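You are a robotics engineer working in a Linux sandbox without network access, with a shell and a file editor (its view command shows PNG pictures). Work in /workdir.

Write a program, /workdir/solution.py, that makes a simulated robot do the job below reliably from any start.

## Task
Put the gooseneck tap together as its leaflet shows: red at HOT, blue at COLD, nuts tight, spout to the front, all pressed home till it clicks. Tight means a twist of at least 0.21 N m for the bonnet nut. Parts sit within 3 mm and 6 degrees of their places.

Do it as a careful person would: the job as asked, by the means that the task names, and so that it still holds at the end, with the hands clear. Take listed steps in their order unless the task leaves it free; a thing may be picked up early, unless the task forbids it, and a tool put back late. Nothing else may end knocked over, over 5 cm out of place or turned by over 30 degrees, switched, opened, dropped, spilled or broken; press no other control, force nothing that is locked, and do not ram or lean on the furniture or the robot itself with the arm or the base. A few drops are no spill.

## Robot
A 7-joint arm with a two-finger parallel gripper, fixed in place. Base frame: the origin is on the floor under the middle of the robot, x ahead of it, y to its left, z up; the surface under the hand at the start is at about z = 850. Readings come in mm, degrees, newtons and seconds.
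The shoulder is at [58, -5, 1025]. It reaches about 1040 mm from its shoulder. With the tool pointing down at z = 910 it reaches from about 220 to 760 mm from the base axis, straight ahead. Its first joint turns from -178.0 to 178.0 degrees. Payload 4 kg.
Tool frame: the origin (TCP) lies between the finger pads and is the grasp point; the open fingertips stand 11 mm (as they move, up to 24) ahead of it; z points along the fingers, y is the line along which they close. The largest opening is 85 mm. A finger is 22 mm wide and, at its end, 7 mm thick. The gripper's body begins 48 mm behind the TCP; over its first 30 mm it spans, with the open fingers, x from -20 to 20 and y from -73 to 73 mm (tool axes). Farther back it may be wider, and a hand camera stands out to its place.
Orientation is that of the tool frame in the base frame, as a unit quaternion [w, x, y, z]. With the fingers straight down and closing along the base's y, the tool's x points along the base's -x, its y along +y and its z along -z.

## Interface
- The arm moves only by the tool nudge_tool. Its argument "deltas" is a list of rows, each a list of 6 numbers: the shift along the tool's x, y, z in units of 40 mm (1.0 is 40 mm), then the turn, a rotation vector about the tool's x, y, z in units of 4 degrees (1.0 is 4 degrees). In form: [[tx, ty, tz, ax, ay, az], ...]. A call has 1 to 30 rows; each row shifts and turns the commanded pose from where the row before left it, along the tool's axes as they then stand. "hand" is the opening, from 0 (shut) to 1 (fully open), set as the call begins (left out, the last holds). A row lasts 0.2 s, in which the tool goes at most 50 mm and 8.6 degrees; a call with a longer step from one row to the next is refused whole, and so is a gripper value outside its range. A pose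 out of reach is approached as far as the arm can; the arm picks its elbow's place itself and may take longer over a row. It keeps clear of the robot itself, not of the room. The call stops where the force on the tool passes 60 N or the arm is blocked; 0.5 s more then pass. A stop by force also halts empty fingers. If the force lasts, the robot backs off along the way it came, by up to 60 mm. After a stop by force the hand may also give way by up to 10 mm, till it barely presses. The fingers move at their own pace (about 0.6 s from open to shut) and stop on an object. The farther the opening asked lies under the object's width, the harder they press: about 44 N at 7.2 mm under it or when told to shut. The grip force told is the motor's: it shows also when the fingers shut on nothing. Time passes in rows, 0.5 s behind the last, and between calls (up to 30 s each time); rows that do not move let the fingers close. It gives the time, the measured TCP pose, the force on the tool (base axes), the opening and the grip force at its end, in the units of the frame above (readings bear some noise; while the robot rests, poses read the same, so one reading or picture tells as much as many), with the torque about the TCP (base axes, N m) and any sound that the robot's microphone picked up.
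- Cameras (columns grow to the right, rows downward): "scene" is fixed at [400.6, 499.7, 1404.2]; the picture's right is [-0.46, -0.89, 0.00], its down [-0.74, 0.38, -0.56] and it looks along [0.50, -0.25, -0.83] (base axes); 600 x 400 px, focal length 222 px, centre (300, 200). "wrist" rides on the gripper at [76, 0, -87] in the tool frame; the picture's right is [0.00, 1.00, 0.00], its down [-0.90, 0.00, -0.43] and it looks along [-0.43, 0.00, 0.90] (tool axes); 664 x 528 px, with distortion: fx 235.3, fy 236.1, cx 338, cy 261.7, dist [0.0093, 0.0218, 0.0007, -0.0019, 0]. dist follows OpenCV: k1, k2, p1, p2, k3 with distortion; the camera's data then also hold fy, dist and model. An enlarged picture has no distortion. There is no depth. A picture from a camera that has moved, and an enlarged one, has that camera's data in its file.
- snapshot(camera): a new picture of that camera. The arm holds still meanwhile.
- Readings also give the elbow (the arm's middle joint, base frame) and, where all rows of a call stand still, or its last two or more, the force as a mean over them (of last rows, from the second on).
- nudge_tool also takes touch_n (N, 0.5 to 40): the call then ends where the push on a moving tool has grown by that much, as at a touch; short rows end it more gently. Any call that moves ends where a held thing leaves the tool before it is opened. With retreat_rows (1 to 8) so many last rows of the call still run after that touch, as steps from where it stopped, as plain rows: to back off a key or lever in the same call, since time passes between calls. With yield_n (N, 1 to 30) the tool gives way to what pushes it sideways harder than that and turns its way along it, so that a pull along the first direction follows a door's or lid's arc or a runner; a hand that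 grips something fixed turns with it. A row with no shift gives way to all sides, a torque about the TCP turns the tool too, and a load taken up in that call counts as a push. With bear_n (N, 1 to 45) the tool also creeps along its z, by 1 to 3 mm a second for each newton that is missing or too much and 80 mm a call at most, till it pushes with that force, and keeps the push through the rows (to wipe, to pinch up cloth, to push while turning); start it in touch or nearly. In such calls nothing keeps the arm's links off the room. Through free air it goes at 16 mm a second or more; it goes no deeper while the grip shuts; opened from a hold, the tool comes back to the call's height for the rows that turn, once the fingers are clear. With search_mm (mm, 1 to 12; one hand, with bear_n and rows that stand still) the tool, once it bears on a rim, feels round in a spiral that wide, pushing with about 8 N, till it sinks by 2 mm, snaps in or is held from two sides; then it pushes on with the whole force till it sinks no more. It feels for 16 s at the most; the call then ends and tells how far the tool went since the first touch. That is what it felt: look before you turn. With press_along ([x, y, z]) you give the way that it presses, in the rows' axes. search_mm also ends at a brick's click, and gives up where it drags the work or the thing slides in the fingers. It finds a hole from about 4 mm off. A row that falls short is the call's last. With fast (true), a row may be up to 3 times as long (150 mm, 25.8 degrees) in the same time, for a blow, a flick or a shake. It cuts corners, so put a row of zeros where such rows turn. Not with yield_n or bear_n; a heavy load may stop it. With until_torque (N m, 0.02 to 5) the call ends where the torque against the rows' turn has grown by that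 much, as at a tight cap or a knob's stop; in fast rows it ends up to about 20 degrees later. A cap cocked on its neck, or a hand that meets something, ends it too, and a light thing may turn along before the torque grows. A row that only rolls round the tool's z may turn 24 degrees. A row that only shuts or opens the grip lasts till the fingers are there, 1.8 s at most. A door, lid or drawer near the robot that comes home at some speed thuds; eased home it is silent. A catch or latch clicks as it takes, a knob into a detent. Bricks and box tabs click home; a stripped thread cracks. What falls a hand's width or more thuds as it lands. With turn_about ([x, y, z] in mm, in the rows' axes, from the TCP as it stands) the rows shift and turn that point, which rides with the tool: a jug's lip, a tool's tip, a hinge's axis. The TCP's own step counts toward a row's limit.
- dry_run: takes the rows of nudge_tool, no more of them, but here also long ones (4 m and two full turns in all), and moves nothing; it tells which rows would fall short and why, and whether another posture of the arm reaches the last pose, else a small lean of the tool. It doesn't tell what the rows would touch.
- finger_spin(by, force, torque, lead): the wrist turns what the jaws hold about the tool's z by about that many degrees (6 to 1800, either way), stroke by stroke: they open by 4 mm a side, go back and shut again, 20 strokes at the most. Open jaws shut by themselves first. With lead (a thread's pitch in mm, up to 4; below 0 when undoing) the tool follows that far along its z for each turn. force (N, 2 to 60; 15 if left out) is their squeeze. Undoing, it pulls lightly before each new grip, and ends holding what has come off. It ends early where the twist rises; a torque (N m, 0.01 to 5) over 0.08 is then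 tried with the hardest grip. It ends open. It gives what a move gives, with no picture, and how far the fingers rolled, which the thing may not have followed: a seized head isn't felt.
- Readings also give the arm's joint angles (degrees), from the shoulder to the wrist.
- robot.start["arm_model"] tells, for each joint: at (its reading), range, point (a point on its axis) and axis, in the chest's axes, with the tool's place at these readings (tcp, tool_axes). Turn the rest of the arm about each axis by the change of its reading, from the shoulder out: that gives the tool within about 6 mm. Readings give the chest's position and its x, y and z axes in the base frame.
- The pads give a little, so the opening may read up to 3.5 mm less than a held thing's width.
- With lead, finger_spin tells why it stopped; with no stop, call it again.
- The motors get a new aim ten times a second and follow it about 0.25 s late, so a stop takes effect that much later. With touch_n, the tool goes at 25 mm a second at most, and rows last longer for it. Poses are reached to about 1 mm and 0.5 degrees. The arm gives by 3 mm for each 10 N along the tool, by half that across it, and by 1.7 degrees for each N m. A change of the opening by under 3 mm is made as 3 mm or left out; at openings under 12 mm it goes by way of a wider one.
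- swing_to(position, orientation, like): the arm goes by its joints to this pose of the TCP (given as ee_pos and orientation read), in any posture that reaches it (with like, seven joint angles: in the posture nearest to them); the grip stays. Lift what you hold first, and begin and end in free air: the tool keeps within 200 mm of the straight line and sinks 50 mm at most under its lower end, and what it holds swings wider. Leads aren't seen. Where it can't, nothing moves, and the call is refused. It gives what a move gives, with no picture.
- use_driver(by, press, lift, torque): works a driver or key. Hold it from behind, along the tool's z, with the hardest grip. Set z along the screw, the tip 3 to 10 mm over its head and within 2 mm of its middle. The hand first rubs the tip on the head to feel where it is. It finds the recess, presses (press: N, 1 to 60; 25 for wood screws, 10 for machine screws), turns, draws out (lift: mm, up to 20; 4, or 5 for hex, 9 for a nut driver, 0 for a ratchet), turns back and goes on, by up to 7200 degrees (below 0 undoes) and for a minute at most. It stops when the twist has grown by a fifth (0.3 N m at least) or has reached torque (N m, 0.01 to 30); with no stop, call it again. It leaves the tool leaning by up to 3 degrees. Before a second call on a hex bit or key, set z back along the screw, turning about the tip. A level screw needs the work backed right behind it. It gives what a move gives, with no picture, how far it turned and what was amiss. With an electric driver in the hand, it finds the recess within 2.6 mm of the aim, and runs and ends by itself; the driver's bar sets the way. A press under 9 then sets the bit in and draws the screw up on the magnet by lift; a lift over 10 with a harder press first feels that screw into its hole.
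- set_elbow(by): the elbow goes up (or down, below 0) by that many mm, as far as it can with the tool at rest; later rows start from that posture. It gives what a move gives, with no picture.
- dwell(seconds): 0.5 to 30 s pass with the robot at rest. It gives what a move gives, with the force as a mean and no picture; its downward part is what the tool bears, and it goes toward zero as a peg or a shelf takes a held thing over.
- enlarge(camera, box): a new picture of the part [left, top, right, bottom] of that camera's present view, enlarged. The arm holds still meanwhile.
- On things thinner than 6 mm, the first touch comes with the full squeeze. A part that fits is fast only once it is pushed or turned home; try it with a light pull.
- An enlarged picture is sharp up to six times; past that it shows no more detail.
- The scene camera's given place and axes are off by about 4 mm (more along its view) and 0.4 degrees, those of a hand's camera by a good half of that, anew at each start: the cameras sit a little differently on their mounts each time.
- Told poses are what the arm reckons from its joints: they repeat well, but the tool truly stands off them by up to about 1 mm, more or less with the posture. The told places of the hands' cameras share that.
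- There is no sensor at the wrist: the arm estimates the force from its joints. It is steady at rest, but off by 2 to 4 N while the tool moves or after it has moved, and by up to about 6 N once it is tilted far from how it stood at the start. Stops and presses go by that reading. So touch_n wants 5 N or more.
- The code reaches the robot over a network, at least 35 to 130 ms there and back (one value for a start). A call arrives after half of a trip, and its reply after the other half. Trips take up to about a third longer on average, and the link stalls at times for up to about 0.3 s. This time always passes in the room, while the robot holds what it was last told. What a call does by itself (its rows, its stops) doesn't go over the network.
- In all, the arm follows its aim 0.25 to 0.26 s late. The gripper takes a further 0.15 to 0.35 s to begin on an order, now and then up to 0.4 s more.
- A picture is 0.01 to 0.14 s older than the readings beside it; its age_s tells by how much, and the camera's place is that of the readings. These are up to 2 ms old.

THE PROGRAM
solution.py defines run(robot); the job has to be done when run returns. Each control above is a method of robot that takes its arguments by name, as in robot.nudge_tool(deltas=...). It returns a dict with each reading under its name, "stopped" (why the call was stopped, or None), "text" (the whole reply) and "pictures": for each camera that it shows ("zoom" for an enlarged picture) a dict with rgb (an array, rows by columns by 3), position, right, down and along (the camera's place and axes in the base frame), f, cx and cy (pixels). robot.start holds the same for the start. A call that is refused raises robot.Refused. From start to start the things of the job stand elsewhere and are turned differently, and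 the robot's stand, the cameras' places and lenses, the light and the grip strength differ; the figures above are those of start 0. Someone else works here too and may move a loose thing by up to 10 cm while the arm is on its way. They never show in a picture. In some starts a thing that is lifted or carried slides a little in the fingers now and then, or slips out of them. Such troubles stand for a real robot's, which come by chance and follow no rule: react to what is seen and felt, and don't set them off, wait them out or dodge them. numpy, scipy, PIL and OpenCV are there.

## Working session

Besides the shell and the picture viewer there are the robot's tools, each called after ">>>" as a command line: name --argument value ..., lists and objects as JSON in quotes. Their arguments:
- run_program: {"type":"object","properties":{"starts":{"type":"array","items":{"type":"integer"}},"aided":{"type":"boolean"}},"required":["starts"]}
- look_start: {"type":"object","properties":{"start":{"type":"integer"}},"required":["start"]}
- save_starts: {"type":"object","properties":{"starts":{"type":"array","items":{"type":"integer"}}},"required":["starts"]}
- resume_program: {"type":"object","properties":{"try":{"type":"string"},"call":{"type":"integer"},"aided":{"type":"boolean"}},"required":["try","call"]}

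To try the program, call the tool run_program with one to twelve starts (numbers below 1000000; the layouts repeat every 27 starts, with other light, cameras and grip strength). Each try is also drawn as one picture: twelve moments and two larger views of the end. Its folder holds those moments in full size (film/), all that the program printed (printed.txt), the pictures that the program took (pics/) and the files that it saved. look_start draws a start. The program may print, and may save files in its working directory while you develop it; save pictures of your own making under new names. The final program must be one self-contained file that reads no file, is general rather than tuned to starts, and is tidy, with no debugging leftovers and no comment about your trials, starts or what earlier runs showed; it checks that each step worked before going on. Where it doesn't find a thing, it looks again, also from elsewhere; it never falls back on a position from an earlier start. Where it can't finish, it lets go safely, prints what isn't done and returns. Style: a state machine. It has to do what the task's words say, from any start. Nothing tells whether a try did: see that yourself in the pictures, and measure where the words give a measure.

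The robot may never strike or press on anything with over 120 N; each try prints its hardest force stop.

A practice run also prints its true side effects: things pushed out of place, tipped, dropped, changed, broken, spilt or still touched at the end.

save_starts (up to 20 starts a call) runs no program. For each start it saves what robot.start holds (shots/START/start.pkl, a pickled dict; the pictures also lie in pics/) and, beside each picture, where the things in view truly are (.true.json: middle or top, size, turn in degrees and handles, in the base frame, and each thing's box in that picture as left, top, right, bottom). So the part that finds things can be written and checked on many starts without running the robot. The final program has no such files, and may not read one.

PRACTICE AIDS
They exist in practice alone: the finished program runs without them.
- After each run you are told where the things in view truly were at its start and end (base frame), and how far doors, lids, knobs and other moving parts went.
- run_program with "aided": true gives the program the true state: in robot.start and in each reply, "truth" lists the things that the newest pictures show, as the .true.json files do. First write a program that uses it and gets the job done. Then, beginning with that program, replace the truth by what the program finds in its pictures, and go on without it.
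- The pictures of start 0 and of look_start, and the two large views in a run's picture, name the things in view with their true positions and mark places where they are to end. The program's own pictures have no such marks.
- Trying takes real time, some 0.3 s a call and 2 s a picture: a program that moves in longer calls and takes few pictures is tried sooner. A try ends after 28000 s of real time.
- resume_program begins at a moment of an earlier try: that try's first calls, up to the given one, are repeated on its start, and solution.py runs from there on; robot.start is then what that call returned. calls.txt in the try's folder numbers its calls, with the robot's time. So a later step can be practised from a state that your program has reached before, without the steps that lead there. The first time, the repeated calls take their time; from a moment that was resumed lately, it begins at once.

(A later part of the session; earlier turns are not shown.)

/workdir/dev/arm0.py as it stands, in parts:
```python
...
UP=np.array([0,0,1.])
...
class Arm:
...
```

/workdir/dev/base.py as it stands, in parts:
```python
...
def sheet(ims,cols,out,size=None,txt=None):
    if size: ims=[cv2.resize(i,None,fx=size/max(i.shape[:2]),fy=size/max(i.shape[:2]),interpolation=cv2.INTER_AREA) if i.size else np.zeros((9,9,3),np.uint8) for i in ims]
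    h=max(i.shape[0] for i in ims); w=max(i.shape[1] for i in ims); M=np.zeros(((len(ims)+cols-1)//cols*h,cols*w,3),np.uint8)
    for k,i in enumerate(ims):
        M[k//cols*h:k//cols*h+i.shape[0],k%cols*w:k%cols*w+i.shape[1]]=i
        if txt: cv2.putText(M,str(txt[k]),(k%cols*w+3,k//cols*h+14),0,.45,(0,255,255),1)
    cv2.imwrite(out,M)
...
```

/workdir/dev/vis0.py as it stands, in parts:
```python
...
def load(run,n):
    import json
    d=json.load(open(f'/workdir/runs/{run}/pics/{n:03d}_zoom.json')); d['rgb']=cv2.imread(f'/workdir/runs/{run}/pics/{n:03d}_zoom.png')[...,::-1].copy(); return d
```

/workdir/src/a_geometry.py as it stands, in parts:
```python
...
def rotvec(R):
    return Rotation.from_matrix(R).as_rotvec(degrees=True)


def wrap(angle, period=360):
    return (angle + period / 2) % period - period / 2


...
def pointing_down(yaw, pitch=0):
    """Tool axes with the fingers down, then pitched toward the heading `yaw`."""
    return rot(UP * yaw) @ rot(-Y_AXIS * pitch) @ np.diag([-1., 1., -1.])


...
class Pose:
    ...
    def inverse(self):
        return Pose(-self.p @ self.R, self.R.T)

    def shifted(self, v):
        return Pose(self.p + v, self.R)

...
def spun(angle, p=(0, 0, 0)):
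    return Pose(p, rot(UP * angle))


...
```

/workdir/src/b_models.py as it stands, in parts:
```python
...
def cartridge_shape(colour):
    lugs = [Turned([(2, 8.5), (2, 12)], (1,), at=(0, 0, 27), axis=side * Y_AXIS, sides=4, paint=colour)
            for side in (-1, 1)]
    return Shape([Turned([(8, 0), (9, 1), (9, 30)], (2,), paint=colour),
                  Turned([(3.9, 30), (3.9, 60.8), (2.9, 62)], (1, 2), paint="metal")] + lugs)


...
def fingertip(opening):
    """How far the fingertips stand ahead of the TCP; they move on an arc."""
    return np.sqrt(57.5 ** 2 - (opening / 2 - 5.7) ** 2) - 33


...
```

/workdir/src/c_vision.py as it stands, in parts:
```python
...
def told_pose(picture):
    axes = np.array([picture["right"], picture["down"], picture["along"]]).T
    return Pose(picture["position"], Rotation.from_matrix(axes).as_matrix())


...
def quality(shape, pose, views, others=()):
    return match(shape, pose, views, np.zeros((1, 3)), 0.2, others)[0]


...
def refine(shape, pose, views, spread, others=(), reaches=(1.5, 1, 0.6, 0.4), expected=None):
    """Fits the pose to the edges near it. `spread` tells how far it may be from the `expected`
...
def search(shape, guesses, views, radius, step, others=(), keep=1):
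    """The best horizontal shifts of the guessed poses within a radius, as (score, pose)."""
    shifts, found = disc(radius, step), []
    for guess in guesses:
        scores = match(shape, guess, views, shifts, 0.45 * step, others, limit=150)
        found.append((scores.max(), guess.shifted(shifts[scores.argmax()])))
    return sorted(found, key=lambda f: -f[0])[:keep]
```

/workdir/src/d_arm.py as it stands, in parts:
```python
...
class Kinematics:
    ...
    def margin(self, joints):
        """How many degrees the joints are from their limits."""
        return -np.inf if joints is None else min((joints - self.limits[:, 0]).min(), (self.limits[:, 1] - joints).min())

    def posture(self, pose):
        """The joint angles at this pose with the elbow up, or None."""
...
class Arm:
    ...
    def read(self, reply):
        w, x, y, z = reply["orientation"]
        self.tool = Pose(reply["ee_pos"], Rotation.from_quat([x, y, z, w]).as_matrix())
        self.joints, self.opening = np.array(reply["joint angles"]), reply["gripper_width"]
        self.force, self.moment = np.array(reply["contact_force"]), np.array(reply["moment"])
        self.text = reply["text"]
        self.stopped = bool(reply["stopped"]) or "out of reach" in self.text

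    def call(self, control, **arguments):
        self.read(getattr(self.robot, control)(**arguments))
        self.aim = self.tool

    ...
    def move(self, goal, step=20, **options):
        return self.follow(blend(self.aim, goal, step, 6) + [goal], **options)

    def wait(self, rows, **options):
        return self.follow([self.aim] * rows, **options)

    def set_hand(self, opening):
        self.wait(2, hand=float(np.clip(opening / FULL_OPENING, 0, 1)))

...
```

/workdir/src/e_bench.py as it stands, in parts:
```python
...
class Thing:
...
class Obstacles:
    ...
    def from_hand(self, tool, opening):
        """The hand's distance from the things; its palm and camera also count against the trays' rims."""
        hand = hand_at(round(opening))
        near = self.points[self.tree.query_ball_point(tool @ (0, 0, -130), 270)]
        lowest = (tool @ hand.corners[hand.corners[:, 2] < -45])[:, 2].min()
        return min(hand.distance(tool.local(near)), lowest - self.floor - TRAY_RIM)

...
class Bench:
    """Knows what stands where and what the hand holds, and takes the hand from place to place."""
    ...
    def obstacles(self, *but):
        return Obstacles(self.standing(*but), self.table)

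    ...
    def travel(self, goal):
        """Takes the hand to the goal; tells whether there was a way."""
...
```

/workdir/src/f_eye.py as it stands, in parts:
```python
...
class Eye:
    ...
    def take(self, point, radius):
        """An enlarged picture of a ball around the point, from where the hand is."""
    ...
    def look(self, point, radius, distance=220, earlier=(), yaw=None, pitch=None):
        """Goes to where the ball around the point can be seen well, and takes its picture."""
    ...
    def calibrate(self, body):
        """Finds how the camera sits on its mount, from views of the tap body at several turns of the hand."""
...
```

```bash
cd /workdir/dev; cat > t4.py <<'E'
from base import *
for s in range(0,27,2):
    st=pickle.load(open(f'/workdir/shots/{s}/start.pkl','rb'))
    w,x,y,z=st['orientation']; T=Pose(st['ee_pos'],Rotation.from_quat([x,y,z,w]).as_matrix())
    p=st['pictures']['wrist']; m=T.inverse()@told_pose(p)
    print(s,m.p,rotvec(MOUNT.R.T@m.R),p['f'],p['cx'],p['cy'],p['rgb'].shape,st['pictures']['scene']['rgb'].shape)
E
python3 t4.py
cat > /workdir/dev/tail.py <<'E'


# ---- development only: logging ----
import os, pickle, time, json, traceback
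np.set_printoptions(precision=2, suppress=True, linewidth=200)
_LOG = open('log.txt', 'a')
_VIEWS = []
_ROBOT = [None]
def log(*a):
    print(f"[{getattr(_ROBOT[0], '_n', 0) - 1}]", *a, file=_LOG, flush=True)
_STD = ('time_s', 'ee_pos', 'orientation', 'contact_force', 'moment', 'gripper_width', 'finger_force', 'joint angles', 'elbow', 'chest position', 'chest axes', "joints allow a turn about the tool's z of")
def _call(self, control, **kw):
    _ROBOT[0] = self.robot
    t = time.time()
    o = getattr(self.robot, control)(**kw)
    self.read(o); self.aim = self.tool
    extra = [l for l in o['text'].split('\n') if l.split(':')[0] not in _STD and l.strip()]
    k = {a: (len(b) if a == 'deltas' else np.round(b, 2).tolist()) for a, b in kw.items()}
    log('   ', control[:6], str(k).replace("'", ""), f"p={self.tool.p} yaw={self.tool.yaw:.0f} tilt={180 - self.tool.tilt:.1f} F={self.force} M={self.moment} w={self.opening}/{o['finger_force']} q={self.joints.round().astype(int)} {time.time()-t:.1f}s", o['stopped'] or '', extra or '')
Arm.call = _call
_take = Eye.take
def _take2(self, point, radius):
    _ROBOT[0] = self.arm.robot
    v = _take(self, point, radius)
    v.n = self.arm.robot._n - 1
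    _VIEWS.append(dict(n=v.n, f=v.f, c=v.centre, camera=(v.camera.p, v.camera.R), tool=(v.tool.p, v.tool.R), w=self.arm.opening, point=point, radius=radius))
    pickle.dump(_VIEWS, open('views.pkl', 'wb'))
    log('    picture', np.round(point), radius, 'from', np.round(v.camera.p))
    return v
Eye.take = _take2
START = int(os.getcwd().split('start')[-1].split('_')[0]) if 'start' in os.getcwd() else -1
def truth(name):
    th = {}
    for cam in ('scene', 'wrist'):
        for t in json.load(open(f'/workdir/shots/{START % 27}/pics/000_{cam}.true.json'))['things']:
            if name in t['name']: th[tuple(t['centre'])] = t
    return list(th.values())
E
cat > /workdir/dev/mech1.py <<'E'

def seed(name, shape, h):
    out=[]
    for t in truth(name):
        out.append(Thing(shape, spun(t['yaw'], np.r_[t['centre'][:2], 855 if t['foot_top_z'][0]>852 else 850])))
    return out

def setup(robot):
    arm=Arm(robot); bench=Bench(arm); eye=Eye(arm,bench)
    T={}
    T['body']=seed('tap body',BODY,0)[0]
    T['hot']=seed('hot cart',cartridge_shape('red'),0)[0]; T['cold']=seed('cold cart',cartridge_shape('blue'),0)[0]
    for k,n,sh in (('nut','bonnet',NUT),('bell','bell',BELL),('handle','cross',HANDLE)):
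        for i,t in enumerate(seed(n,sh,0)): T[k+str(i)]=t
    T['rod']=seed('rod',ROD,0)[0]
    T['spout']=Thing(SPOUT,spun(3,(576,-57,855)))
    T['leaflet']=Thing(LEAFLET,spun(0,(668,190,850)))
    bench.things=list(T.values())
    return arm,bench,eye,T

def locate(eye,t,spread=(9,9,3,1,1,5),radius=6):
    vs=[]
    for k in range(2): vs.append(eye.look(t.middle,t.shape.radius+12 if t.shape is not BODY else 75,earlier=vs))
    g=search(t.shape,[t.pose],vs,radius,1)[0][1]
    t.pose=refine(t.shape,g,vs,spread,reaches=(2.5,1.5,1,.6,.4))
    log('located',t.pose.p,round(t.pose.yaw,1),round(t.pose.tilt,1),round(quality(t.shape,t.pose,vs),2))

def grip_pose(az,pitch,h,inset,w):
    R=pointing_down(az,pitch); return Pose(UP*h-R[:,2]*(fingertip(w)-inset),R)

def pick(arm,bench,eye,t,h,inset,w,azs,pitch=0,lift=80,goal=None,turns=(0,)):
    K=arm.kinematics; best=None; ob=bench.obstacles(t)
    for az in azs:
        g=grip_pose(az,pitch,h,inset,w); tool=t.pose@g
        m=min(K.margin(K.posture(tool)),30)+min(ob.from_hand(tool,w+12),15)*3-0.03*abs(wrap(tool.yaw-arm.tool.yaw))
        if goal: m+=max(min(K.margin(K.posture(goal@spun(k)@g)),30)+min(ob.from_hand(goal@spun(k)@g,w+8),15)*3 for k in turns)
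        if best is None or m>best[0]: best=(m,tool)
    tool=best[1]; log('pick',best[0],tool.p,tool.yaw)
    assert bench.travel(tool.shifted(UP*70))
    arm.set_hand(w+14)
    arm.move(tool.shifted(UP*25)); arm.move(tool,step=5,touch_n=8)
    arm.set_hand(0)
    bench.held,bench.grasp=t,arm.tool.inverse()@t.pose
    eye.take(t.middle,t.shape.radius+6)
    arm.move(tool.shifted(UP*lift),step=12)
    t.pose=arm.tool@bench.grasp
    eye.take(t.middle,t.shape.radius+6)

def over(arm,bench,eye,goal,turns,hover):
    K=arm.kinematics; best=None; ob=bench.obstacles(); t=bench.held
    for k in turns:
        tool=goal@spun(k)@bench.grasp.inverse()
        m=min(K.margin(K.posture(tool)),30)+min(ob.from_hand(tool,arm.opening+8),15)*3-0.03*abs(wrap(tool.yaw-arm.tool.yaw))
        if best is None or m>best[0]: best=(m,tool)
    tool=best[1]; log('over',best[0],tool.p,tool.yaw)
    assert bench.travel(tool.shifted(UP*hover))
    t.pose=arm.tool@bench.grasp
    eye.take(t.middle,t.shape.radius+6)
    return tool

def height(arm,bench,T,tag):
    p=T['body'].pose.inverse()@arm.tool@bench.grasp
    log(tag,'part in body frame',p.p,round(p.yaw,1),round(p.tilt,1))

def release(arm,bench,w):
    t=bench.held; t.pose=arm.tool@bench.grasp; bench.held=None
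    arm.set_hand(w); arm.move(arm.aim.shifted(UP*70))

def run(robot):
  try:
    arm,bench,eye,T=setup(robot); body=T['body']
    vs=eye.calibrate(body); log('cal',eye.error.p,rotvec(eye.error.R),body.pose.p,body.pose.yaw,eye.offsets)
    for name,side in (('hot',-1),('cold',1)):
        t=T[name]; locate(eye,t)
        goal=body.pose@spun(0,(side*51,0,70))
        pick(arm,bench,eye,t,50,12,7.8,range(0,360,30),goal=goal,turns=(0,180))
        locate(eye,body,(5,5,.3,.1,.1,3),3); goal=body.pose@spun(0,(side*51,0,70))
        tool=over(arm,bench,eye,goal,(0,180),25)
        arm.move(tool.shifted(UP*3)); height(arm,bench,T,'above')
        arm.move(tool.shifted(-UP*35),step=3,touch_n=6); height(arm,bench,T,'touch')
        for f in (10,20,30,45):
            arm.wait(5,bear_n=f); height(arm,bench,T,f'bear {f}')
        arm.wait(8,bear_n=1); height(arm,bench,T,f'relaxed')
        release(arm,bench,25)
    locate(eye,body,(5,5,.3,.1,.1,3),3)
    t=T['nut0']; locate(eye,t)
    goal=body.pose@spun(0,(-51,0,104))
    pick(arm,bench,eye,t,6,4.5,30,range(0,360,60))
    tool=over(arm,bench,eye,goal,range(0,360,30),25)
    arm.move(tool.shifted(-UP*8)); height(arm,bench,T,'above')
    arm.move(tool.shifted(-UP*50),step=3,touch_n=6); height(arm,bench,T,'touch')
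    for k in range(2):
        arm.call('finger_spin',by=1440,force=15,torque=0.3,lead=1.5); height(arm,bench,T,'spun')
    release(arm,bench,45)
    locate(eye,body,(5,5,.3,.1,.1,3),3)
  except Exception:
    log(traceback.format_exc()); print(traceback.format_exc())
E
cat > /workdir/dev/mk.sh <<'E'
#!/bin/bash
# mk.sh [extra files]: builds solution.py from src + extras
cd /workdir; cat src/[a-y]_*.py > solution.py; for f in "$@"; do cat dev/$f >> solution.py; done; python3 -m py_compile solution.py && wc -l solution.py
E
chmod +x mk.sh; ./mk.sh tail.py mech1.py
```

```text
0 [ 73.45   0.15 -87.19] [0.38 0.   0.1 ] 235.3 338.0 261.7 (528, 664, 3) (400, 600, 3)
2 [ 77.2    0.63 -87.2 ] [ 0.32 -0.09  0.03] 235.3 338.0 261.7 (528, 664, 3) (400, 600, 3)
4 [ 77.6   -1.13 -87.3 ] [ 0.31 -0.12 -0.06] 235.3 338.0 261.7 (528, 664, 3) (400, 600, 3)
6 [ 75.1  -1.6 -87.3] [0.25 0.07 0.03] 235.3 338.0 261.7 (528, 664, 3) (400, 600, 3)
8 [ 74.7    1.85 -87.5 ] [ 0.26 -0.09  0.1 ] 235.3 338.0 261.7 (528, 664, 3) (400, 600, 3)
10 [ 76.6   1.  -87.1] [0.32 0.03 0.03] 235.3 338.0 261.7 (528, 664, 3) (400, 600, 3)
12 [ 76.68  -1.35 -86.85] [0.25 0.03 0.06] 235.3 338.0 261.7 (528, 664, 3) (400, 600, 3)
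14 [ 74.62   1.22 -87.25] [ 0.37 -0.07  0.05] 235.3 338.0 261.7 (528, 664, 3) (400, 600, 3)
16 [ 76.59  -1.41 -87.2 ] [ 0.3  -0.03 -0.04] 235.3 338.0 261.7 (528, 664, 3) (400, 600, 3)
18 [ 76.6    1.65 -87.2 ] [ 0.31  0.03 -0.02] 235.3 338.0 261.7 (528, 664, 3) (400, 600, 3)
20 [ 74.5    1.08 -87.1 ] [ 0.38  0.01 -0.05] 235.3 338.0 261.7 (528, 664, 3) (400, 600, 3)
22 [ 74.5   0.4 -87.1] [ 0.28 -0.03 -0.06] 235.3 338.0 261.7 (528, 664, 3) (400, 600, 3)
24 [ 74.27  -1.37 -87.05] [ 0.31 -0.02  0.03] 235.3 338.0 261.7 (528, 664, 3) (400, 600, 3)
26 [ 75.1  -1.8 -87.3] [ 0.33 -0.01 -0.07] 235.3 338.0 261.7 (528, 664, 3) (400, 600, 3)
969 solution.py
```

>>> run_program --starts '[0]'

```text
start 0: the program ran to its end; ended at 253 s after 101 calls; force stops 0; side effects: none; picture: runs/007_start0/film.png
truly, at the start (base frame, mm): tap body middle [548.0, 195.0, 885.0], turned 61.0 degrees; hot cartridge middle [414.0, 434.0, 886.0], turned 151.0 degrees; bell cover middle [568.0, 507.0, 877.0], turned 155.0 degrees; cold cartridge middle [398.0, 247.0, 881.0], turned 138.0 degrees; bell cover middle [543.0, 592.0, 877.0], turned 67.0 degrees; drain pull rod middle [461.0, 560.0, 894.0], turned -90.0 degrees; bonnet nut middle [500.0, 415.0, 862.0], turned -90.0 degrees; cross handle middle [449.0, -11.0, 867.0], turned -143.0 degrees; bonnet nut middle [500.0, 485.0, 862.0], turned -90.0 degrees; cross handle middle [363.0, -128.0, 863.0], turned -21.0 degrees; cold button middle [608.0, -10.0, 864.0], turned 90.0 degrees; gooseneck spout middle [576.0, -91.0, 924.0], turned 0.0 degrees; tap trim tray middle [498.0, -107.0, 863.0], turned -90.0 degrees; gooseneck tap leaflet middle [765.0, 190.0, 983.0], turned -90.0 degrees
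truly, at the end (base frame, mm): tap body middle [548.0, 195.0, 885.0], turned 61.0 degrees; hot cartridge middle [524.0, 151.0, 923.0], turned -118.0 degrees; bell cover middle [568.0, 507.0, 877.0], turned 155.0 degrees; cold cartridge middle [574.0, 240.0, 923.0], turned 60.0 degrees; bell cover middle [543.0, 592.0, 877.0], turned 67.0 degrees; drain pull rod middle [461.0, 560.0, 894.0], turned -90.0 degrees; bonnet nut middle [523.0, 151.0, 919.0], turned -97.0 degrees; cross handle middle [449.0, -11.0, 867.0], turned -143.0 degrees; bonnet nut middle [500.0, 485.0, 862.0], turned -90.0 degrees; cross handle middle [363.0, -128.0, 863.0], turned -21.0 degrees; cold button middle [608.0, -10.0, 864.0], turned 90.0 degrees; gooseneck spout middle [576.0, -91.0, 924.0], turned 0.0 degrees; gooseneck tap leaflet middle [765.0, 190.0, 983.0], turned -90.0 degrees; tap parts tray middle [500.0, 490.0, 864.0], turned -90.0 degrees; tap trim tray middle [498.0, -107.0, 863.0], turned -90.0 degrees; battery charger middle [945.0, 385.0, 869.0], turned -90.0 degrees
truly, parts that move: uv sanitizer lid turns from 0 (shut) to 105 (open) degrees: -0 at the start, -0 to -0 on the way, -0 at the end; saturday lid of the weekly pill box turns from 0 (shut) to 120 (open) degrees: -0 at the start, -0 to -0 on the way, -0 at the end; friday lid of the weekly pill box turns from 0 (shut) to 120 (open) degrees: -0 at the start, -0 to -0 on the way, -0 at the end; thursday lid of the weekly pill box turns from 0 (shut) to 120 (open) degrees: -0 at the start, -0 to -0 on the way, -0 at the end
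```

```bash
cd /workdir/runs/007_start0; cut -c1-330 log.txt
```

```text
[1]     set_el {by: 200} p=[ 446.4  111.8 1116.3] yaw=0 tilt=0.3 F=[0.3 0.9 0.9] M=[-0.06 -0.08 -0.05] w=85.2/0.0 q=[-13  16 -40  79  10  89 154] 1.4s  ['out of reach, approached as far as the arm can: row 1']
[2]     nudge_ {deltas: 30} p=[ 495.   201.4 1056.3] yaw=-220 tilt=0.4 F=[-0.7 -1.3  0.7] M=[ 0.22 -0.05  0.06] w=85.2/0.0 q=[ 25  24   2  75  -1  82 -64] 4.7s  
[3]     nudge_ {deltas: 13} p=[ 511.9  234.3 1034.1] yaw=60 tilt=0.1 F=[ 0.3 -0.3  1.3] M=[ 0.05  0.07 -0.1 ] w=85.2/0.1 q=[  38   28   18   72   -9   81 -140] 2.4s  ['mean force: [0.22, 0.0, 1.26]']
[4]     picture [548. 195. 905.] 75 from [ 474.  169. 1121.]
[5]     nudge_ {deltas: 16} p=[ 550.6  248.1 1033.9] yaw=-200 tilt=0.2 F=[ 1.4 -0.5  0.5] M=[-0.02  0.09 -0.08] w=85.2/0.0 q=[ 25  34  -3  61   2  85 -48] 2.7s  ['mean force: [1.32, -0.5, 0.41]']
[6]     picture [548. 195. 905.] 75 from [ 622.  222. 1121.]
[7]     nudge_ {deltas: 11} p=[ 420.9  353.  1106.5] yaw=-160 tilt=24.9 F=[ 0.7 -0.1  0. ] M=[ 0.14 -0.01  0.01] w=85.2/0.1 q=[ 42  11 -12  88  18  61 -40] 1.9s  ['mean force: [0.34, 0.14, 0.16]']
[8]     picture [548. 195. 905.] 75 from [ 451.  364. 1217.]
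[9]     nudge_ {deltas: 14} p=[ 460.7  147.1 1033.9] yaw=-100 tilt=0.2 F=[ 2.1 -0.1  0.9] M=[ 0.04  0.34 -0.08] w=85.2/0.0 q=[ 10  18 -14  88   4  75  55] 2.3s  ['mean force: [1.98, -0.18, 0.81]']
[10]     picture [548. 195. 905.] 75 from [ 475.  222. 1121.]
[11]     nudge_ {deltas: 8} p=[ 587.4  211.6 1053.3] yaw=-80 tilt=25.0 F=[ 1.3 -1.1  2.1] M=[-0.02  0.17 -0.1 ] w=85.2/0.1 q=[ 30  45 -10  44  30 103  65] 1.7s  ['mean force: [1.58, -1.23, 2.44]']
[12]     picture [548. 195. 905.] 75 from [ 569.  315. 1100.]
[13]     nudge_ {deltas: 14} p=[ 580.3  100.6 1034. ] yaw=-20 tilt=0.4 F=[-0.9 -0.9  1.3] M=[0.12 0.12 0.02] w=85.2/0.2 q=[ -6  34 -32  66  18  84 137] 2.7s  ['mean force: [-0.66, -1.13, 1.22]']
[14]     picture [548. 195. 905.] 75 from [ 509.  126. 1121.]
[14] cal [-2.31 -3.23  3.7 ] [-0.23  0.09 -0.08] [548.8  195.6  851.03] 60.78780697799618 [array([ 1.99, -0.08,  0.23]), array([2.12, 0.03, 0.57]), array([2.25, 0.16, 0.25]), array([2.24, 0.39, 0.07]), array([2.06, 0.13, 0.33]), array([2.19, 0.07, 0.2 ])]
[15]     nudge_ {deltas: 11} p=[ 427.4  359.7 1006.3] yaw=-20 tilt=0.3 F=[-0.3 -0.3  0.6] M=[ 0.09 -0.19  0.08] w=85.2/0.1 q=[ 26  34 -34  73  18  79 102] 2.8s  ['mean force: [-0.74, 0.05, 0.46]']
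[16]     picture [414. 434. 886.] 44.01562118716424 from [ 354.  384. 1089.]
[17]     nudge_ {deltas: 6} p=[ 472.8  482.2 1006.6] yaw=-20 tilt=0.2 F=[ 1.1 -1.7  0.7] M=[0.12 0.13 0.01] w=85.2/0.1 q=[ 41  52 -30  36  23  95 102] 1.3s  ['mean force: [1.45, -1.02, 0.72]']
[18]     picture [414. 434. 886.] 44.01562118716424 from [ 400.  506. 1089.]
[18] located [414.59 434.82 856.91] -210.8 0.3 0.67
[18] pick 149.677378538442 [414.23 434.92 919.38] -30.789839186827074
[19]     nudge_ {deltas: 5} p=[414.3 434.9 989.7] yaw=-31 tilt=0.2 F=[-0.1  0.7  1.1] M=[ 0.01 -0.07  0.09] w=85.2/0.1 q=[ 36  40 -30  64  19  80  86] 1.4s  ['mean force: [-0.65, 0.25, 0.91]']
[20]     nudge_ {deltas: 2, hand: 0.26} p=[414.3 435.  989.6] yaw=-31 tilt=0.2 F=[-0.1  0.7  1.1] M=[ 0.01 -0.06  0.09] w=22.1/0.1 q=[ 36  40 -30  64  19  80  86] 1.4s  ['mean force: [-0.09, 0.67, 1.08]']
[21]     nudge_ {deltas: 4} p=[414.2 435.1 944.9] yaw=-31 tilt=0.1 F=[-0.5  0.3  2.5] M=[-0.07  0.    0.08] w=22.1/0.0 q=[ 36  42 -29  69  20  74  85] 1.0s  
[22]     nudge_ {deltas: 7, touch_n: 8} p=[414.7 434.9 919.5] yaw=-31 tilt=0.2 F=[0.  2.4 2.3] M=[-0.27  0.03  0.06] w=22.1/0.1 q=[ 36  43 -29  72  21  70  84] 1.6s  
[23]     nudge_ {deltas: 2, hand: 0.0} p=[414.7 434.8 919.4] yaw=-31 tilt=0.2 F=[0.1 2.5 2.3] M=[-0.28  0.01  0.05] w=7.9/43.3 q=[ 36  43 -29  72  21  70  84] 2.0s  ['mean force: [0.11, 2.43, 2.35]']
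[24]     picture [414. 435. 888.] 38.01562118716424 from [ 347.  472. 1001.]
[25]     nudge_ {deltas: 8} p=[413.7 434.7 999.6] yaw=-31 tilt=0.2 F=[ 0.  -2.4  1.1] M=[ 0.3  -0.04 -0.12] w=7.9/44.1 q=[ 36  40 -30  63  19  82  86] 2.7s  
[26]     picture [413. 435. 968.] 38.01562118716424 from [ 346.  472. 1082.]
[27]     nudge_ {deltas: 11} p=[ 625.9  230.6 1006.4] yaw=-31 tilt=0.3 F=[ 1.1 -1.7 -1.4] M=[ 0.11  0.02 -0.06] w=7.9/43.5 q=[ 12  47 -29  46  21  90 117] 3.3s  ['mean force: [1.35, -1.84, -1.24]']
[28]     picture [549. 196. 886.] 75 from [ 558.  268. 1089.]
[29]     nudge_ {deltas: 6} p=[ 564.8  133.2 1006.7] yaw=-11 tilt=0.2 F=[0.  0.  1.6] M=[ 0.03 -0.03 -0.14] w=7.9/43.9 q=[ -5  35 -36  71  20  80 140] 2.2s  ['mean force: [0.25, -0.52, 1.09]']
[30]     picture [549. 196. 886.] 75 from [ 489.  145. 1089.]
[30] located [548.68 195.48 851.07] 60.6 0.0 0.67
[30] over 72.85735558592579 [523.72 151.54 983.56] 60.638441215022596
[31]     set_el {by: 200} p=[ 564.9  133.3 1006.7] yaw=-11 tilt=0.2 F=[-0.6 -0.3  1.4] M=[ 0.1  -0.12  0.05] w=7.9/43.5 q=[ -1  34 -28  71  16  79 143] 1.6s  ['out of reach, approached as far as the arm can: row 1']
[32]     nudge_ {deltas: 30} p=[ 533.8  147.  1007.1] yaw=-233 tilt=0.3 F=[ 1.9 -0.6  1.4] M=[0.05 0.18 0.11] w=7.9/44.1 q=[ 31  28  22  79 -10  75 -62] 6.8s  
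[33]     nudge_ {deltas: 11} p=[ 524.   150.8 1006.8] yaw=61 tilt=0.5 F=[1.7 0.5 0.1] M=[ 0.16  0.26 -0.01] w=7.9/43.7 q=[  42   29   38   81  -18   76 -122] 2.8s  ['mean force: [1.55, 0.5, 0.35]']
[34]     picture [524. 150. 975.] 38.01562118716424 from [ 488.   83. 1090.]
[35]     nudge_ {deltas: 3} p=[523.7 151.5 985.5] yaw=61 tilt=0.5 F=[ 0.5 -1.4  0.6] M=[ 0.09 -0.08 -0.08] w=7.9/43.9 q=[  42   30   38   84  -18   73 -121] 1.2s  
[35] above part in body frame [-51.06  -0.45  71.94] -180.0 0.4
[36]     nudge_ {deltas: 14, touch_n: 6} p=[524.1 151.4 977.3] yaw=61 tilt=0.4 F=[ 0.6 -1.   1.4] M=[ 0.18  0.05 -0.03] w=7.9/43.7 q=[  42   30   38   84  -19   72 -121] 1.8s stopped in row 5: the force on the tool changed by as much as was asked; the commanded pose now lies on the row's line, as far along as the tool got ["stop
[36] touch part in body frame [-50.89  -0.74  63.74] -179.8 0.3
[37]     nudge_ {deltas: 5, bear_n: 10} p=[524.2 151.3 975.8] yaw=61 tilt=0.4 F=[-0.7 -1.6  8.5] M=[0.35 0.11 0.05] w=7.9/43.1 q=[  42   30   38   85  -19   71 -121] 2.2s  ['mean force: [-0.71, -1.44, 7.52]']
[37] bear 10 part in body frame [-50.82  -0.94  62.24] -179.8 0.4
[38]     nudge_ {deltas: 5, bear_n: 20} p=[524.2 151.3 967.6] yaw=61 tilt=0.3 F=[-2.3  0.1 14.8] M=[-0.1   0.    0.12] w=7.9/43.1 q=[  41   31   38   86  -19   70 -120] 2.3s  ['mean force: [-1.94, -0.79, 13.24]']
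[38] bear 20 part in body frame [-50.76  -0.83  54.04] -179.9 0.3
[39]     nudge_ {deltas: 5, bear_n: 30} p=[524.4 151.2 956.1] yaw=61 tilt=0.4 F=[-6.1 -1.4 27.5] M=[-0.12  0.23 -0.05] w=7.9/43.7 q=[  41   31   37   87  -20   68 -120] 2.4s  ['mean force: [-3.97, -0.64, 19.79]']
[39] bear 30 part in body frame [-50.58  -1.01  42.54] -179.9 0.4
[40]     nudge_ {deltas: 5, bear_n: 45} p=[524.5 151.7 950.9] yaw=61 tilt=0.9 F=[-7.1 -0.7 39.9] M=[ 0.19  0.28 -0.14] w=7.9/43.5 q=[  41   31   37   88  -20   67 -120] 2.2s  ['mean force: [-8.11, -1.47, 38.45]']
[40] bear 45 part in body frame [-49.43  -0.94  37.34] -179.9 1.0
[41]     nudge_ {deltas: 8, bear_n: 1} p=[524.5 152.  950.9] yaw=61 tilt=0.4 F=[3.  1.5 2.3] M=[ 0.32 -0.08 -0.16] w=7.9/43.8 q=[  41   32   37   87  -20   67 -120] 3.3s  ['mean force: [1.84, 1.05, 6.4]']
[41] relaxed part in body frame [-49.83  -0.7   37.34] -179.8 0.4
[42]     nudge_ {deltas: 2, hand: 0.29} p=[524.1 151.2 950.9] yaw=61 tilt=0.5 F=[ 0.5 -0.8  1.7] M=[0.11 0.02 0.02] w=25.2/0.1 q=[  41   32   37   87  -20   68 -120] 1.4s  ['mean force: [1.19, -0.26, 1.85]']
[43]     nudge_ {deltas: 5} p=[ 524.4  151.6 1020.8] yaw=61 tilt=0.5 F=[-1.1  0.5  1.8] M=[ 0.   -0.2  -0.05] w=25.2/0.0 q=[  42   28   38   79  -17   79 -123] 1.3s  
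[44]     set_el {by: 200} p=[ 524.6  151.5 1020.9] yaw=61 tilt=0.5 F=[-0.7 -0.8  2.3] M=[ 0.08 -0.27 -0.06] w=25.2/0.1 q=[  36   27   28   78  -12   78 -127] 1.2s  ['out of reach, approached as far as the arm can: row 1']
[45]     nudge_ {deltas: 6} p=[ 472.4  247.9 1001.4] yaw=61 tilt=0.3 F=[-1.1  0.3  0.9] M=[-0.07 -0.19  0.08] w=25.2/0.0 q=[  47   26   26   83  -12   74 -140] 1.4s  ['mean force: [-1.06, 0.62, 0.97]']
[46]     picture [398. 247. 881.] 44.01562118716424 from [ 437.  179. 1083.]
[47]     nudge_ {deltas: 30} p=[ 418.   266.4 1001.5] yaw=-76 tilt=0.3 F=[-0.5 -0.4  0.3] M=[ 0.08 -0.07  0.12] w=25.2/0.0 q=[ 20  23 -24  88   9  71  59] 4.4s  
[48]     nudge_ {deltas: 15} p=[ 394.   273.9 1002.2] yaw=21 tilt=0.3 F=[0.9 0.1 1.8] M=[ 0.05 -0.06 -0.02] w=25.2/0.1 q=[  7  26 -48  91  20  72 143] 2.7s  ['mean force: [0.79, 0.1, 1.82]']
[49]     picture [398. 247. 881.] 44.01562118716424 from [ 323.  244. 1084.]
[49] located [398.13 247.28 851.91] -221.0 0.1 0.65
[49] pick 147.7886593214966 [398.14 247.34 914.38] -11.021593413897307
[50]     set_el {by: 200} p=[ 394.1  273.8 1001.7] yaw=21 tilt=0.3 F=[ 0.8 -1.   1.6] M=[0.22 0.06 0.01] w=25.2/0.0 q=[ 26  20 -18  91   6  70 156] 1.5s  ['out of reach, approached as far as the arm can: row 1']
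[51]     nudge_ {deltas: 7} p=[398.6 247.5 984.4] yaw=-11 tilt=0.3 F=[ 1.4 -1.6  2.6] M=[0.11 0.21 0.13] w=25.2/0.0 q=[ 28  19 -11  95   4  66 129] 1.6s  ['mean force: [1.45, -1.47, 2.58]']
[52]     nudge_ {deltas: 2, hand: 0.26} p=[398.6 247.5 984.4] yaw=-11 tilt=0.3 F=[ 1.7 -1.9  2.7] M=[0.3  0.28 0.2 ] w=21.1/0.0 q=[ 28  19 -11  95   4  66 129] 0.7s  ['mean force: [1.64, -1.83, 2.69]']
[53]     nudge_ {deltas: 4} p=[398.  247.9 939.4] yaw=-11 tilt=0.2 F=[-0.1  1.4  0.7] M=[-0.22 -0.03 -0.08] w=21.1/0.2 q=[ 28  22 -11 101   5  58 128] 1.0s  
[54]     nudge_ {deltas: 7, touch_n: 8} p=[398.2 247.3 914. ] yaw=-11 tilt=0.2 F=[-0.5  0.4  2.6] M=[ 0.08 -0.24  0.07] w=21.1/0.0 q=[ 28  24 -11 103   6  53 127] 1.4s  
[55]     nudge_ {deltas: 2, hand: 0.0} p=[398.2 247.3 914.1] yaw=-11 tilt=0.2 F=[-0.5 -0.4  3.1] M=[ 0.12 -0.17  0.01] w=7.9/43.8 q=[ 28  24 -12 103   6  53 127] 1.5s  ['mean force: [-0.5, -0.26, 2.96]']
[56]     picture [398. 247. 883.] 38.01562118716424 from [322. 259. 996.]
[57]     nudge_ {deltas: 8} p=[397.5 247.7 994.4] yaw=-11 tilt=0.3 F=[1.  0.2 0.9] M=[ 0.07 -0.03 -0.15] w=7.9/43.5 q=[ 27  18 -13  95   5  67 129] 2.7s  
[58]     picture [397. 248. 963.] 38.01562118716424 from [ 321.  260. 1076.]
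[59]     nudge_ {deltas: 14} p=[ 566.   132.1 1005.6] yaw=-11 tilt=0.1 F=[0.2 0.5 0.6] M=[ 0.09  0.06 -0.13] w=7.9/43.7 q=[ 10  31  -7  72   4  77 151] 3.9s  ['mean force: [0.27, 0.71, 0.18]']
[60]     picture [549. 195. 886.] 75 from [ 490.  145. 1088.]
[61]     nudge_ {deltas: 6} p=[ 610.5  254.9 1006.3] yaw=-11 tilt=0.2 F=[1.9 1.1 2. ] M=[0.01 0.29 0.  ] w=7.9/43.6 q=[ 22  44  -6  48   4  88 142] 2.1s  ['mean force: [1.8, 1.17, 2.03]']
[62]     picture [549. 195. 886.] 75 from [ 535.  267. 1089.]
[62] located [548.5  195.54 851.35] 60.7 0.1 0.65
[62] over 72.66650619096524 [573.21 240.05 983.55] -89.03335958055716
[63]     nudge_ {deltas: 13} p=[ 573.7  239.8 1007.9] yaw=-89 tilt=0.3 F=[1.1 2.2 1.1] M=[-0.21  0.06 -0.06] w=7.9/44.1 q=[30 37 11 60 -6 83 70] 3.9s  ['mean force: [1.02, 2.12, 1.06]']
[64]     picture [574. 240. 977.] 38.01562118716424 from [ 570.  317. 1090.]
[65]     nudge_ {deltas: 3} p=[573.5 240.1 986.2] yaw=-89 tilt=0.3 F=[-1.1  1.1  0.6] M=[ 0.02 -0.23  0.03] w=7.9/43.8 q=[30 38 11 64 -6 79 70] 1.4s  
[65] above part in body frame [51.05 -0.11 72.65] 0.2 0.2
[66]     nudge_ {deltas: 14, touch_n: 6} p=[574.  240.4 973. ] yaw=-89 tilt=0.3 F=[ 0.1  0.3 -1.1] M=[-0.1  -0.24 -0.12] w=7.9/43.7 q=[30 38 10 65 -6 77 70] 2.9s stopped in row 8: the force on the tool changed by as much as was asked; the commanded pose now lies on the row's line, as far along as the tool got ["stopped in row 8:
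[66] touch part in body frame [51.55 -0.38 59.45] 0.2 0.2
[67]     nudge_ {deltas: 5, bear_n: 10} p=[573.8 240.2 972.9] yaw=-89 tilt=0.3 F=[-2.  -0.3 10.1] M=[-0.06 -0.09 -0.14] w=7.9/44.0 q=[30 38 10 65 -6 77 70] 2.4s  ['mean force: [-1.4, 0.09, 8.57]']
[67] bear 10 part in body frame [51.64 -0.4  59.35] 0.2 0.2
[68]     nudge_ {deltas: 5, bear_n: 20} p=[574.  240.2 962.3] yaw=-89 tilt=0.3 F=[-3.  -0.8 11.4] M=[-0.03  0.02  0.07] w=7.9/43.7 q=[30 39 10 67 -6 75 70] 2.8s  ['mean force: [-2.4, 0.2, 11.56]']
[68] bear 20 part in body frame [51.74 -0.55 48.75] 0.2 0.2
[69]     nudge_ {deltas: 5, bear_n: 30} p=[574.  240.3 956. ] yaw=-89 tilt=0.6 F=[-5.2 -1.1 28.8] M=[-0.19  0.17 -0.01] w=7.9/43.8 q=[30 39 10 68 -6 74 70] 2.5s  ['mean force: [-3.97, -0.54, 22.19]']
[69] bear 30 part in body frame [52.12 -0.83 42.45] 0.2 0.6
[70]     nudge_ {deltas: 5, bear_n: 45} p=[574.1 240.7 950.2] yaw=-89 tilt=0.7 F=[-9.  -2.8 40.1] M=[-0.21  0.3  -0.06] w=7.9/43.8 q=[30 39 10 69 -6 72 71] 2.4s  ['mean force: [-8.19, -2.72, 38.0]']
[70] bear 45 part in body frame [52.85 -0.42 36.66] 0.2 0.8
[71]     nudge_ {deltas: 8, bear_n: 1} p=[574.2 240.9 950.2] yaw=-89 tilt=0.2 F=[1.9 2.6 1.3] M=[ 0.03 -0.23 -0.06] w=7.9/43.5 q=[30 39  9 68 -6 73 70] 3.4s  ['mean force: [0.01, 1.44, 8.04]']
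[71] relaxed part in body frame [52.48 -0.25 36.65] 0.2 0.3
[72]     nudge_ {deltas: 2, hand: 0.29} p=[573.5 239.9 950.1] yaw=-89 tilt=0.4 F=[-0.2 -0.3  1.6] M=[ 0.06 -0.09 -0.1 ] w=24.5/0.2 q=[30 39  9 68 -6 74 70] 1.5s  ['mean force: [0.39, 0.49, 1.49]']
[73]     nudge_ {deltas: 5} p=[ 572.7  240.2 1019.9] yaw=-89 tilt=0.4 F=[ 0.   0.2 -0.3] M=[ 0.05 -0.21 -0.16] w=24.5/0.1 q=[29 37  9 59 -5 85 69] 1.7s  
[74]     nudge_ {deltas: 5} p=[ 606.8  167.  1006.7] yaw=-89 tilt=0.3 F=[0.5 1.  2.6] M=[-0.01  0.05  0.09] w=24.5/0.1 q=[21 38  9 60 -5 83 78] 1.2s  ['mean force: [0.68, 0.89, 2.4]']
[75]     picture [548. 196. 886.] 75 from [ 603.  244. 1089.]
[76]     nudge_ {deltas: 8} p=[ 522.9  138.3 1007.1] yaw=-49 tilt=0.3 F=[ 2.7 -0.8  1.9] M=[0.23 0.29 0.  ] w=24.5/0.0 q=[ 17  26   1  80   0  74 115] 1.6s  ['mean force: [2.3, -0.84, 1.92]']
[77]     picture [548. 196. 886.] 75 from [ 471.  194. 1090.]
[77] located [548.81 195.74 851.28] 60.9 0.1 0.61
[78]     nudge_ {deltas: 7} p=[511.7 293.1 981.8] yaw=-49 tilt=0.2 F=[0.2 0.  1.6] M=[ 0.15 -0.06 -0.08] w=24.5/0.0 q=[32 34 -2 71  2 75 97] 1.7s  ['mean force: [-0.01, 0.58, 1.56]']
[79]     picture [500. 415. 862.] 29.781661902083282 from [ 459.  350. 1064.]
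[80]     nudge_ {deltas: 6} p=[511.8 422.4 981.9] yaw=-49 tilt=0.3 F=[ 1.  -1.   1.1] M=[ 0.17  0.01 -0.02] w=24.5/0.1 q=[43 46 -1 48  1 86 88] 1.3s  ['mean force: [0.8, -0.58, 1.2]']
[81]     picture [500. 415. 862.] 29.781661902083282 from [ 460.  479. 1064.]
[81] located [500.36 415.84 856.59] -90.0 0.4 0.7
[81] pick 74.42788388146462 [500.2  415.82 881.84] -29.95962465114942
[82]     nudge_ {deltas: 5} p=[500.3 416.  951.8] yaw=-30 tilt=0.6 F=[ 0.5  1.  -0.3] M=[-0.2  -0.01  0.04] w=24.5/0.0 q=[ 41  45  -6  57   4  78 104] 1.4s  ['mean force: [0.64, 0.78, -0.7]']
[83]     nudge_ {deltas: 2, hand: 0.52} p=[500.3 416.  951.7] yaw=-30 tilt=0.6 F=[ 0.5  1.  -0.4] M=[-0.21 -0.01  0.04] w=44.4/0.1 q=[ 41  45  -6  57   4  78 104] 0.9s  ['mean force: [0.52, 1.01, -0.3]']
[84]     nudge_ {deltas: 4} p=[500.4 415.3 906.5] yaw=-30 tilt=0.2 F=[ 0.1 -0.8  0.4] M=[ 0.15  0.   -0.01] w=44.4/0.1 q=[ 41  47  -6  61   5  72 104] 0.9s  
[85]     nudge_ {deltas: 6, touch_n: 8} p=[500.6 415.8 881. ] yaw=-30 tilt=0.2 F=[-0.3 -0.1  0.6] M=[ 0.03 -0.21 -0.04] w=44.4/0.1 q=[ 40  48  -6  63   5  68 104] 1.3s  
[86]     nudge_ {deltas: 2, hand: 0.0} p=[500.6 415.8 881.1] yaw=-30 tilt=0.2 F=[-0.3 -0.2  0.9] M=[ 0.04 -0.22 -0.07] w=34.3/43.3 q=[ 40  48  -6  63   5  68 104] 1.9s  ['mean force: [-0.32, -0.22, 0.8]']
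[87]     picture [500. 416. 864.] 23.781661902083282 from [432. 452. 963.]
[88]     nudge_ {deltas: 8} p=[500.  415.2 962.1] yaw=-30 tilt=0.2 F=[1.  0.9 1.6] M=[-0.01  0.05  0.02] w=34.3/44.0 q=[ 41  45  -5  55   4  80 105] 3.0s  
[89]     picture [500. 415. 945.] 23.781661902083282 from [ 432.  452. 1044.]
[89] over 74.97550535395533 [524.18 151.28 979.78] -29.201224526082413
[90]     nudge_ {deltas: 10} p=[ 523.7  150.8 1005. ] yaw=-29 tilt=0.3 F=[-0.7  1.   0.2] M=[-0.28 -0.24  0.01] w=34.3/44.0 q=[ 15  26  -5  80   3  74 130] 3.1s  ['mean force: [-0.86, 0.43, 0.74]']
[91]     picture [523. 151. 987.] 23.781661902083282 from [ 456.  187. 1087.]
[92]     nudge_ {deltas: 3} p=[523.8 151.4 972.1] yaw=-29 tilt=0.3 F=[ 1.6 -0.9 -1. ] M=[-0.03  0.03  0.02] w=34.3/43.8 q=[ 15  28  -6  84   3  68 130] 1.3s  
[92] above part in body frame [-51.03   0.31  96.32] -150.2 0.3
[93]     nudge_ {deltas: 16, touch_n: 6} p=[523.8 151.3 943.1] yaw=-29 tilt=0.3 F=[ 2.8 -0.3  0.7] M=[ 0.2   0.43 -0.05] w=34.3/44.1 q=[ 16  29  -4  87   3  64 130] 4.6s stopped in row 13: the force on the tool changed by as much as was asked; the commanded pose now lies on the row's line, as far along as the tool got ["stopped 
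[93] touch part in body frame [-51.12   0.31  67.32] -150.2 0.3
[94]     finger {by: 1440, force: 15, torque: 0.3, lead: 1.5} p=[524.  151.2 937.9] yaw=21 tilt=0.7 F=[-1.4  0.   1.5] M=[ 0.02 -0.21 -0.09] w=51.1/0.2 q=[  44   34   44   89  -26   68 -155] 77.7s  ['mean force: [-1.07, -0.19, 1.14]', 'fingers rolled: 1030.0', 'strokes: 6']
[94] spun part in body frame [-51.1    0.23  62.12] -100.0 0.9
[95]     finger {by: 1440, force: 15, torque: 0.3, lead: 1.5} p=[523.8 150.2 937.8] yaw=-247 tilt=0.5 F=[0.1 0.  0.9] M=[-0.01  0.08 -0.05] w=51.1/0.0 q=[ 34  31  26  88 -15  64 -72] 30.2s the twist at the wrist rose to the torque asked for ['mean force: [-0.02, -0.06, 0.86]', 'fingers rolled: 71.0', 'strokes: 3', 'stopped: the 
[95] spun part in body frame [-51.95  -0.57  62.02] -7.5 0.7
[96]     nudge_ {deltas: 2, hand: 0.53} p=[523.8 150.2 937.8] yaw=-247 tilt=0.5 F=[0.1 0.1 0.9] M=[-0.02  0.09 -0.06] w=45.1/0.0 q=[ 34  31  26  88 -15  64 -72] 1.2s  ['mean force: [0.08, 0.0, 0.89]']
[97]     nudge_ {deltas: 5} p=[ 523.7  150.3 1008.1] yaw=-247 tilt=0.5 F=[-1.1 -1.2  0. ] M=[ 0.17 -0.12 -0.13] w=45.1/0.1 q=[ 34  27  26  80 -13  76 -74] 1.1s  
[98]     nudge_ {deltas: 4} p=[ 480.6  200.5 1006.8] yaw=-247 tilt=0.0 F=[-0.1 -1.1  2.3] M=[ 0.2  -0.05 -0.04] w=45.1/0.1 q=[ 42  24  26  85 -11  73 -82] 1.0s  ['mean force: [-0.36, -0.49, 2.16]']
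[99]     picture [549. 196. 886.] 75 from [ 514.  130. 1089.]
[100]     nudge_ {deltas: 8} p=[ 550.9  256.1 1006.5] yaw=-207 tilt=0.2 F=[ 0.8 -0.6  2.1] M=[-0.1  -0.02  0.07] w=45.1/0.1 q=[ 35  35  15  65  -9  81 -48] 1.5s  ['mean force: [0.75, -0.56, 2.12]']
[101]     picture [549. 196. 886.] 75 from [ 621.  223. 1089.]
[101] located [548.86 195.38 851.27] 60.7 0.1 0.53
```

View /workdir/runs/007_start0/film.png

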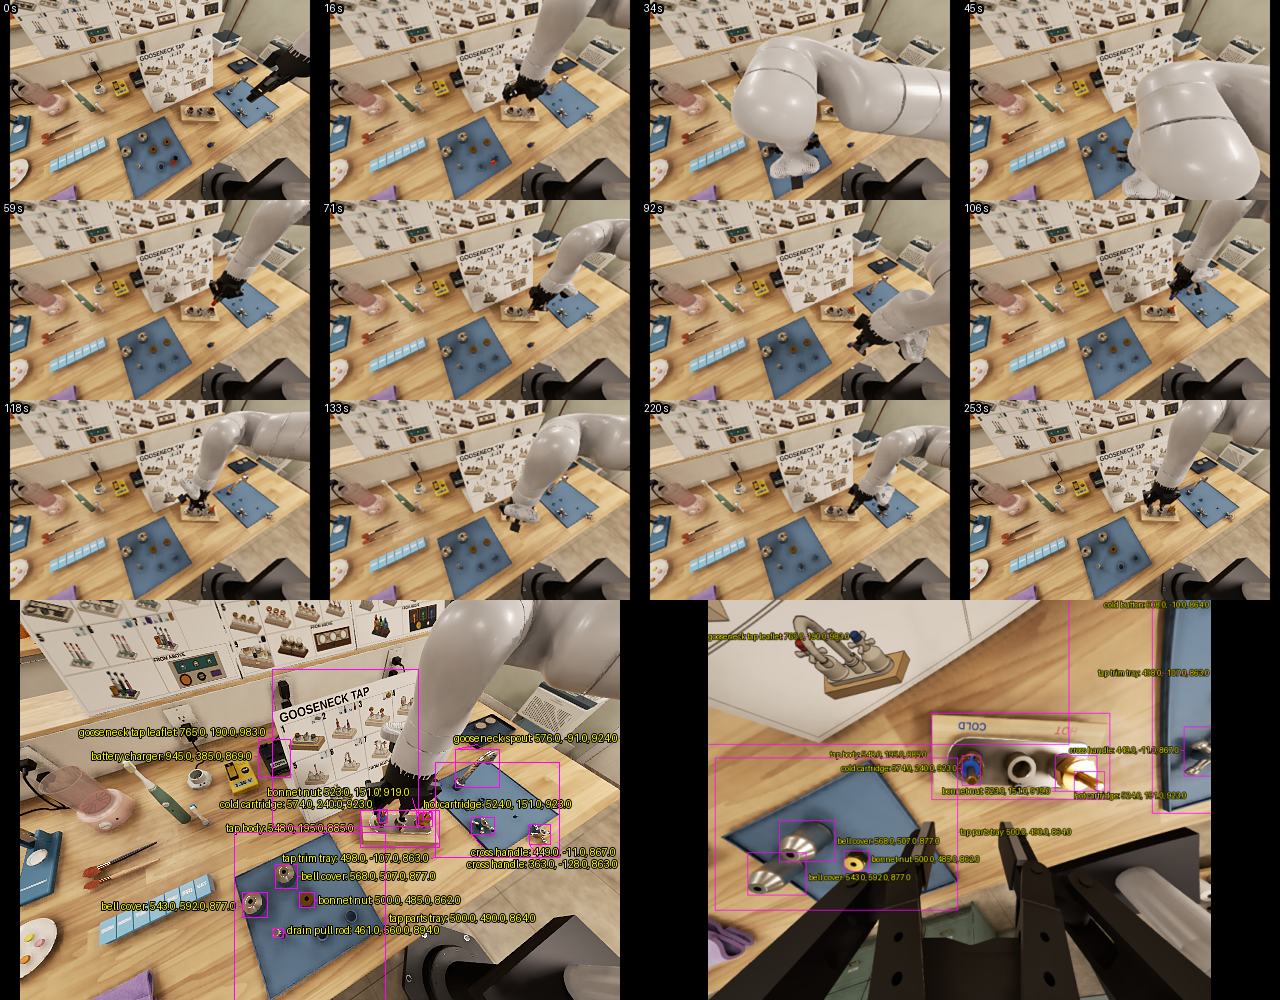

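```bash
cd /workdir/runs/007_start0; grep -E '^\[(36|66|93|94|95)\]' log.txt | cut -c170-; grep -c heard log.txt; cd /workdir/dev; python3 - <<'E'
from base import *
ims=[cv2.imread(f'/workdir/runs/007_start0/pics/{n:03d}_zoom.png') for n in (24,26,34,64,77,87,89,91,99)]
sheet(ims,3,'m1.png',500,txt=(24,26,34,64,77,87,89,91,99))
E
```

```text
 1.8s stopped in row 5: the force on the tool changed by as much as was asked; the commanded pose now lies on the row's line, as far along as the tool got ["stopped in row 5: the force on the tool changed by as much as was asked; the commanded pose now lies on the row's line, as far along as the tool got"]

 in row 8: the force on the tool changed by as much as was asked; the commanded pose now lies on the row's line, as far along as the tool got ["stopped in row 8: the force on the tool changed by as much as was asked; the commanded pose now lies on the row's line, as far along as the tool got"]

 stopped in row 13: the force on the tool changed by as much as was asked; the commanded pose now lies on the row's line, as far along as the tool got ["stopped in row 13: the force on the tool changed by as much as was asked; the commanded pose now lies on the row's line, as far along as the tool got"]

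   89  -26   68 -155] 77.7s  ['mean force: [-1.07, -0.19, 1.14]', 'fingers rolled: 1030.0', 'strokes: 6']

 -15  64 -72] 30.2s the twist at the wrist rose to the torque asked for ['mean force: [-0.02, -0.06, 0.86]', 'fingers rolled: 71.0', 'strokes: 3', 'stopped: the twist at the wrist rose to the torque asked for']

0[ WARN:0@0.373] global loadsave.cpp:275 findDecoder imread_('/workdir/runs/007_start0/pics/024_zoom.png'): can't open/read file: check file path/integrity
[ WARN:0@0.373] global loadsave.cpp:275 findDecoder imread_('/workdir/runs/007_start0/pics/026_zoom.png'): can't open/read file: check file path/integrity
[ WARN:0@0.373] global loadsave.cpp:275 findDecoder imread_('/workdir/runs/007_start0/pics/034_zoom.png'): can't open/read file: check file path/integrity
[ WARN:0@0.373] global loadsave.cpp:275 findDecoder imread_('/workdir/runs/007_start0/pics/064_zoom.png'): can't open/read file: check file path/integrity
[ WARN:0@0.373] global loadsave.cpp:275 findDecoder imread_('/workdir/runs/007_start0/pics/077_zoom.png'): can't open/read file: check file path/integrity
[ WARN:0@0.373] global loadsave.cpp:275 findDecoder imread_('/workdir/runs/007_start0/pics/087_zoom.png'): can't open/read file: check file path/integrity
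[ WARN:0@0.373] global loadsave.cpp:275 findDecoder imread_('/workdir/runs/007_start0/pics/089_zoom.png'): can't open/read file: check file path/integrity
[ WARN:0@0.373] global loadsave.cpp:275 findDecoder imread_('/workdir/runs/007_start0/pics/091_zoom.png'): can't open/read file: check file path/integrity
Traceback (most recent call last):
  File "<stdin>", line 3, in <module>
  File "/workdir/dev/base.py", line 14, in sheet
    if size: ims=[cv2.resize(i,None,fx=size/max(i.shape[:2]),fy=size/max(i.shape[:2]),interpolation=cv2.INTER_AREA) if i.size else np.zeros((9,9,3),np.uint8) for i in ims]
                                                                                                                       ^^^^^^
AttributeError: 'NoneType' object has no attribute 'size'
```

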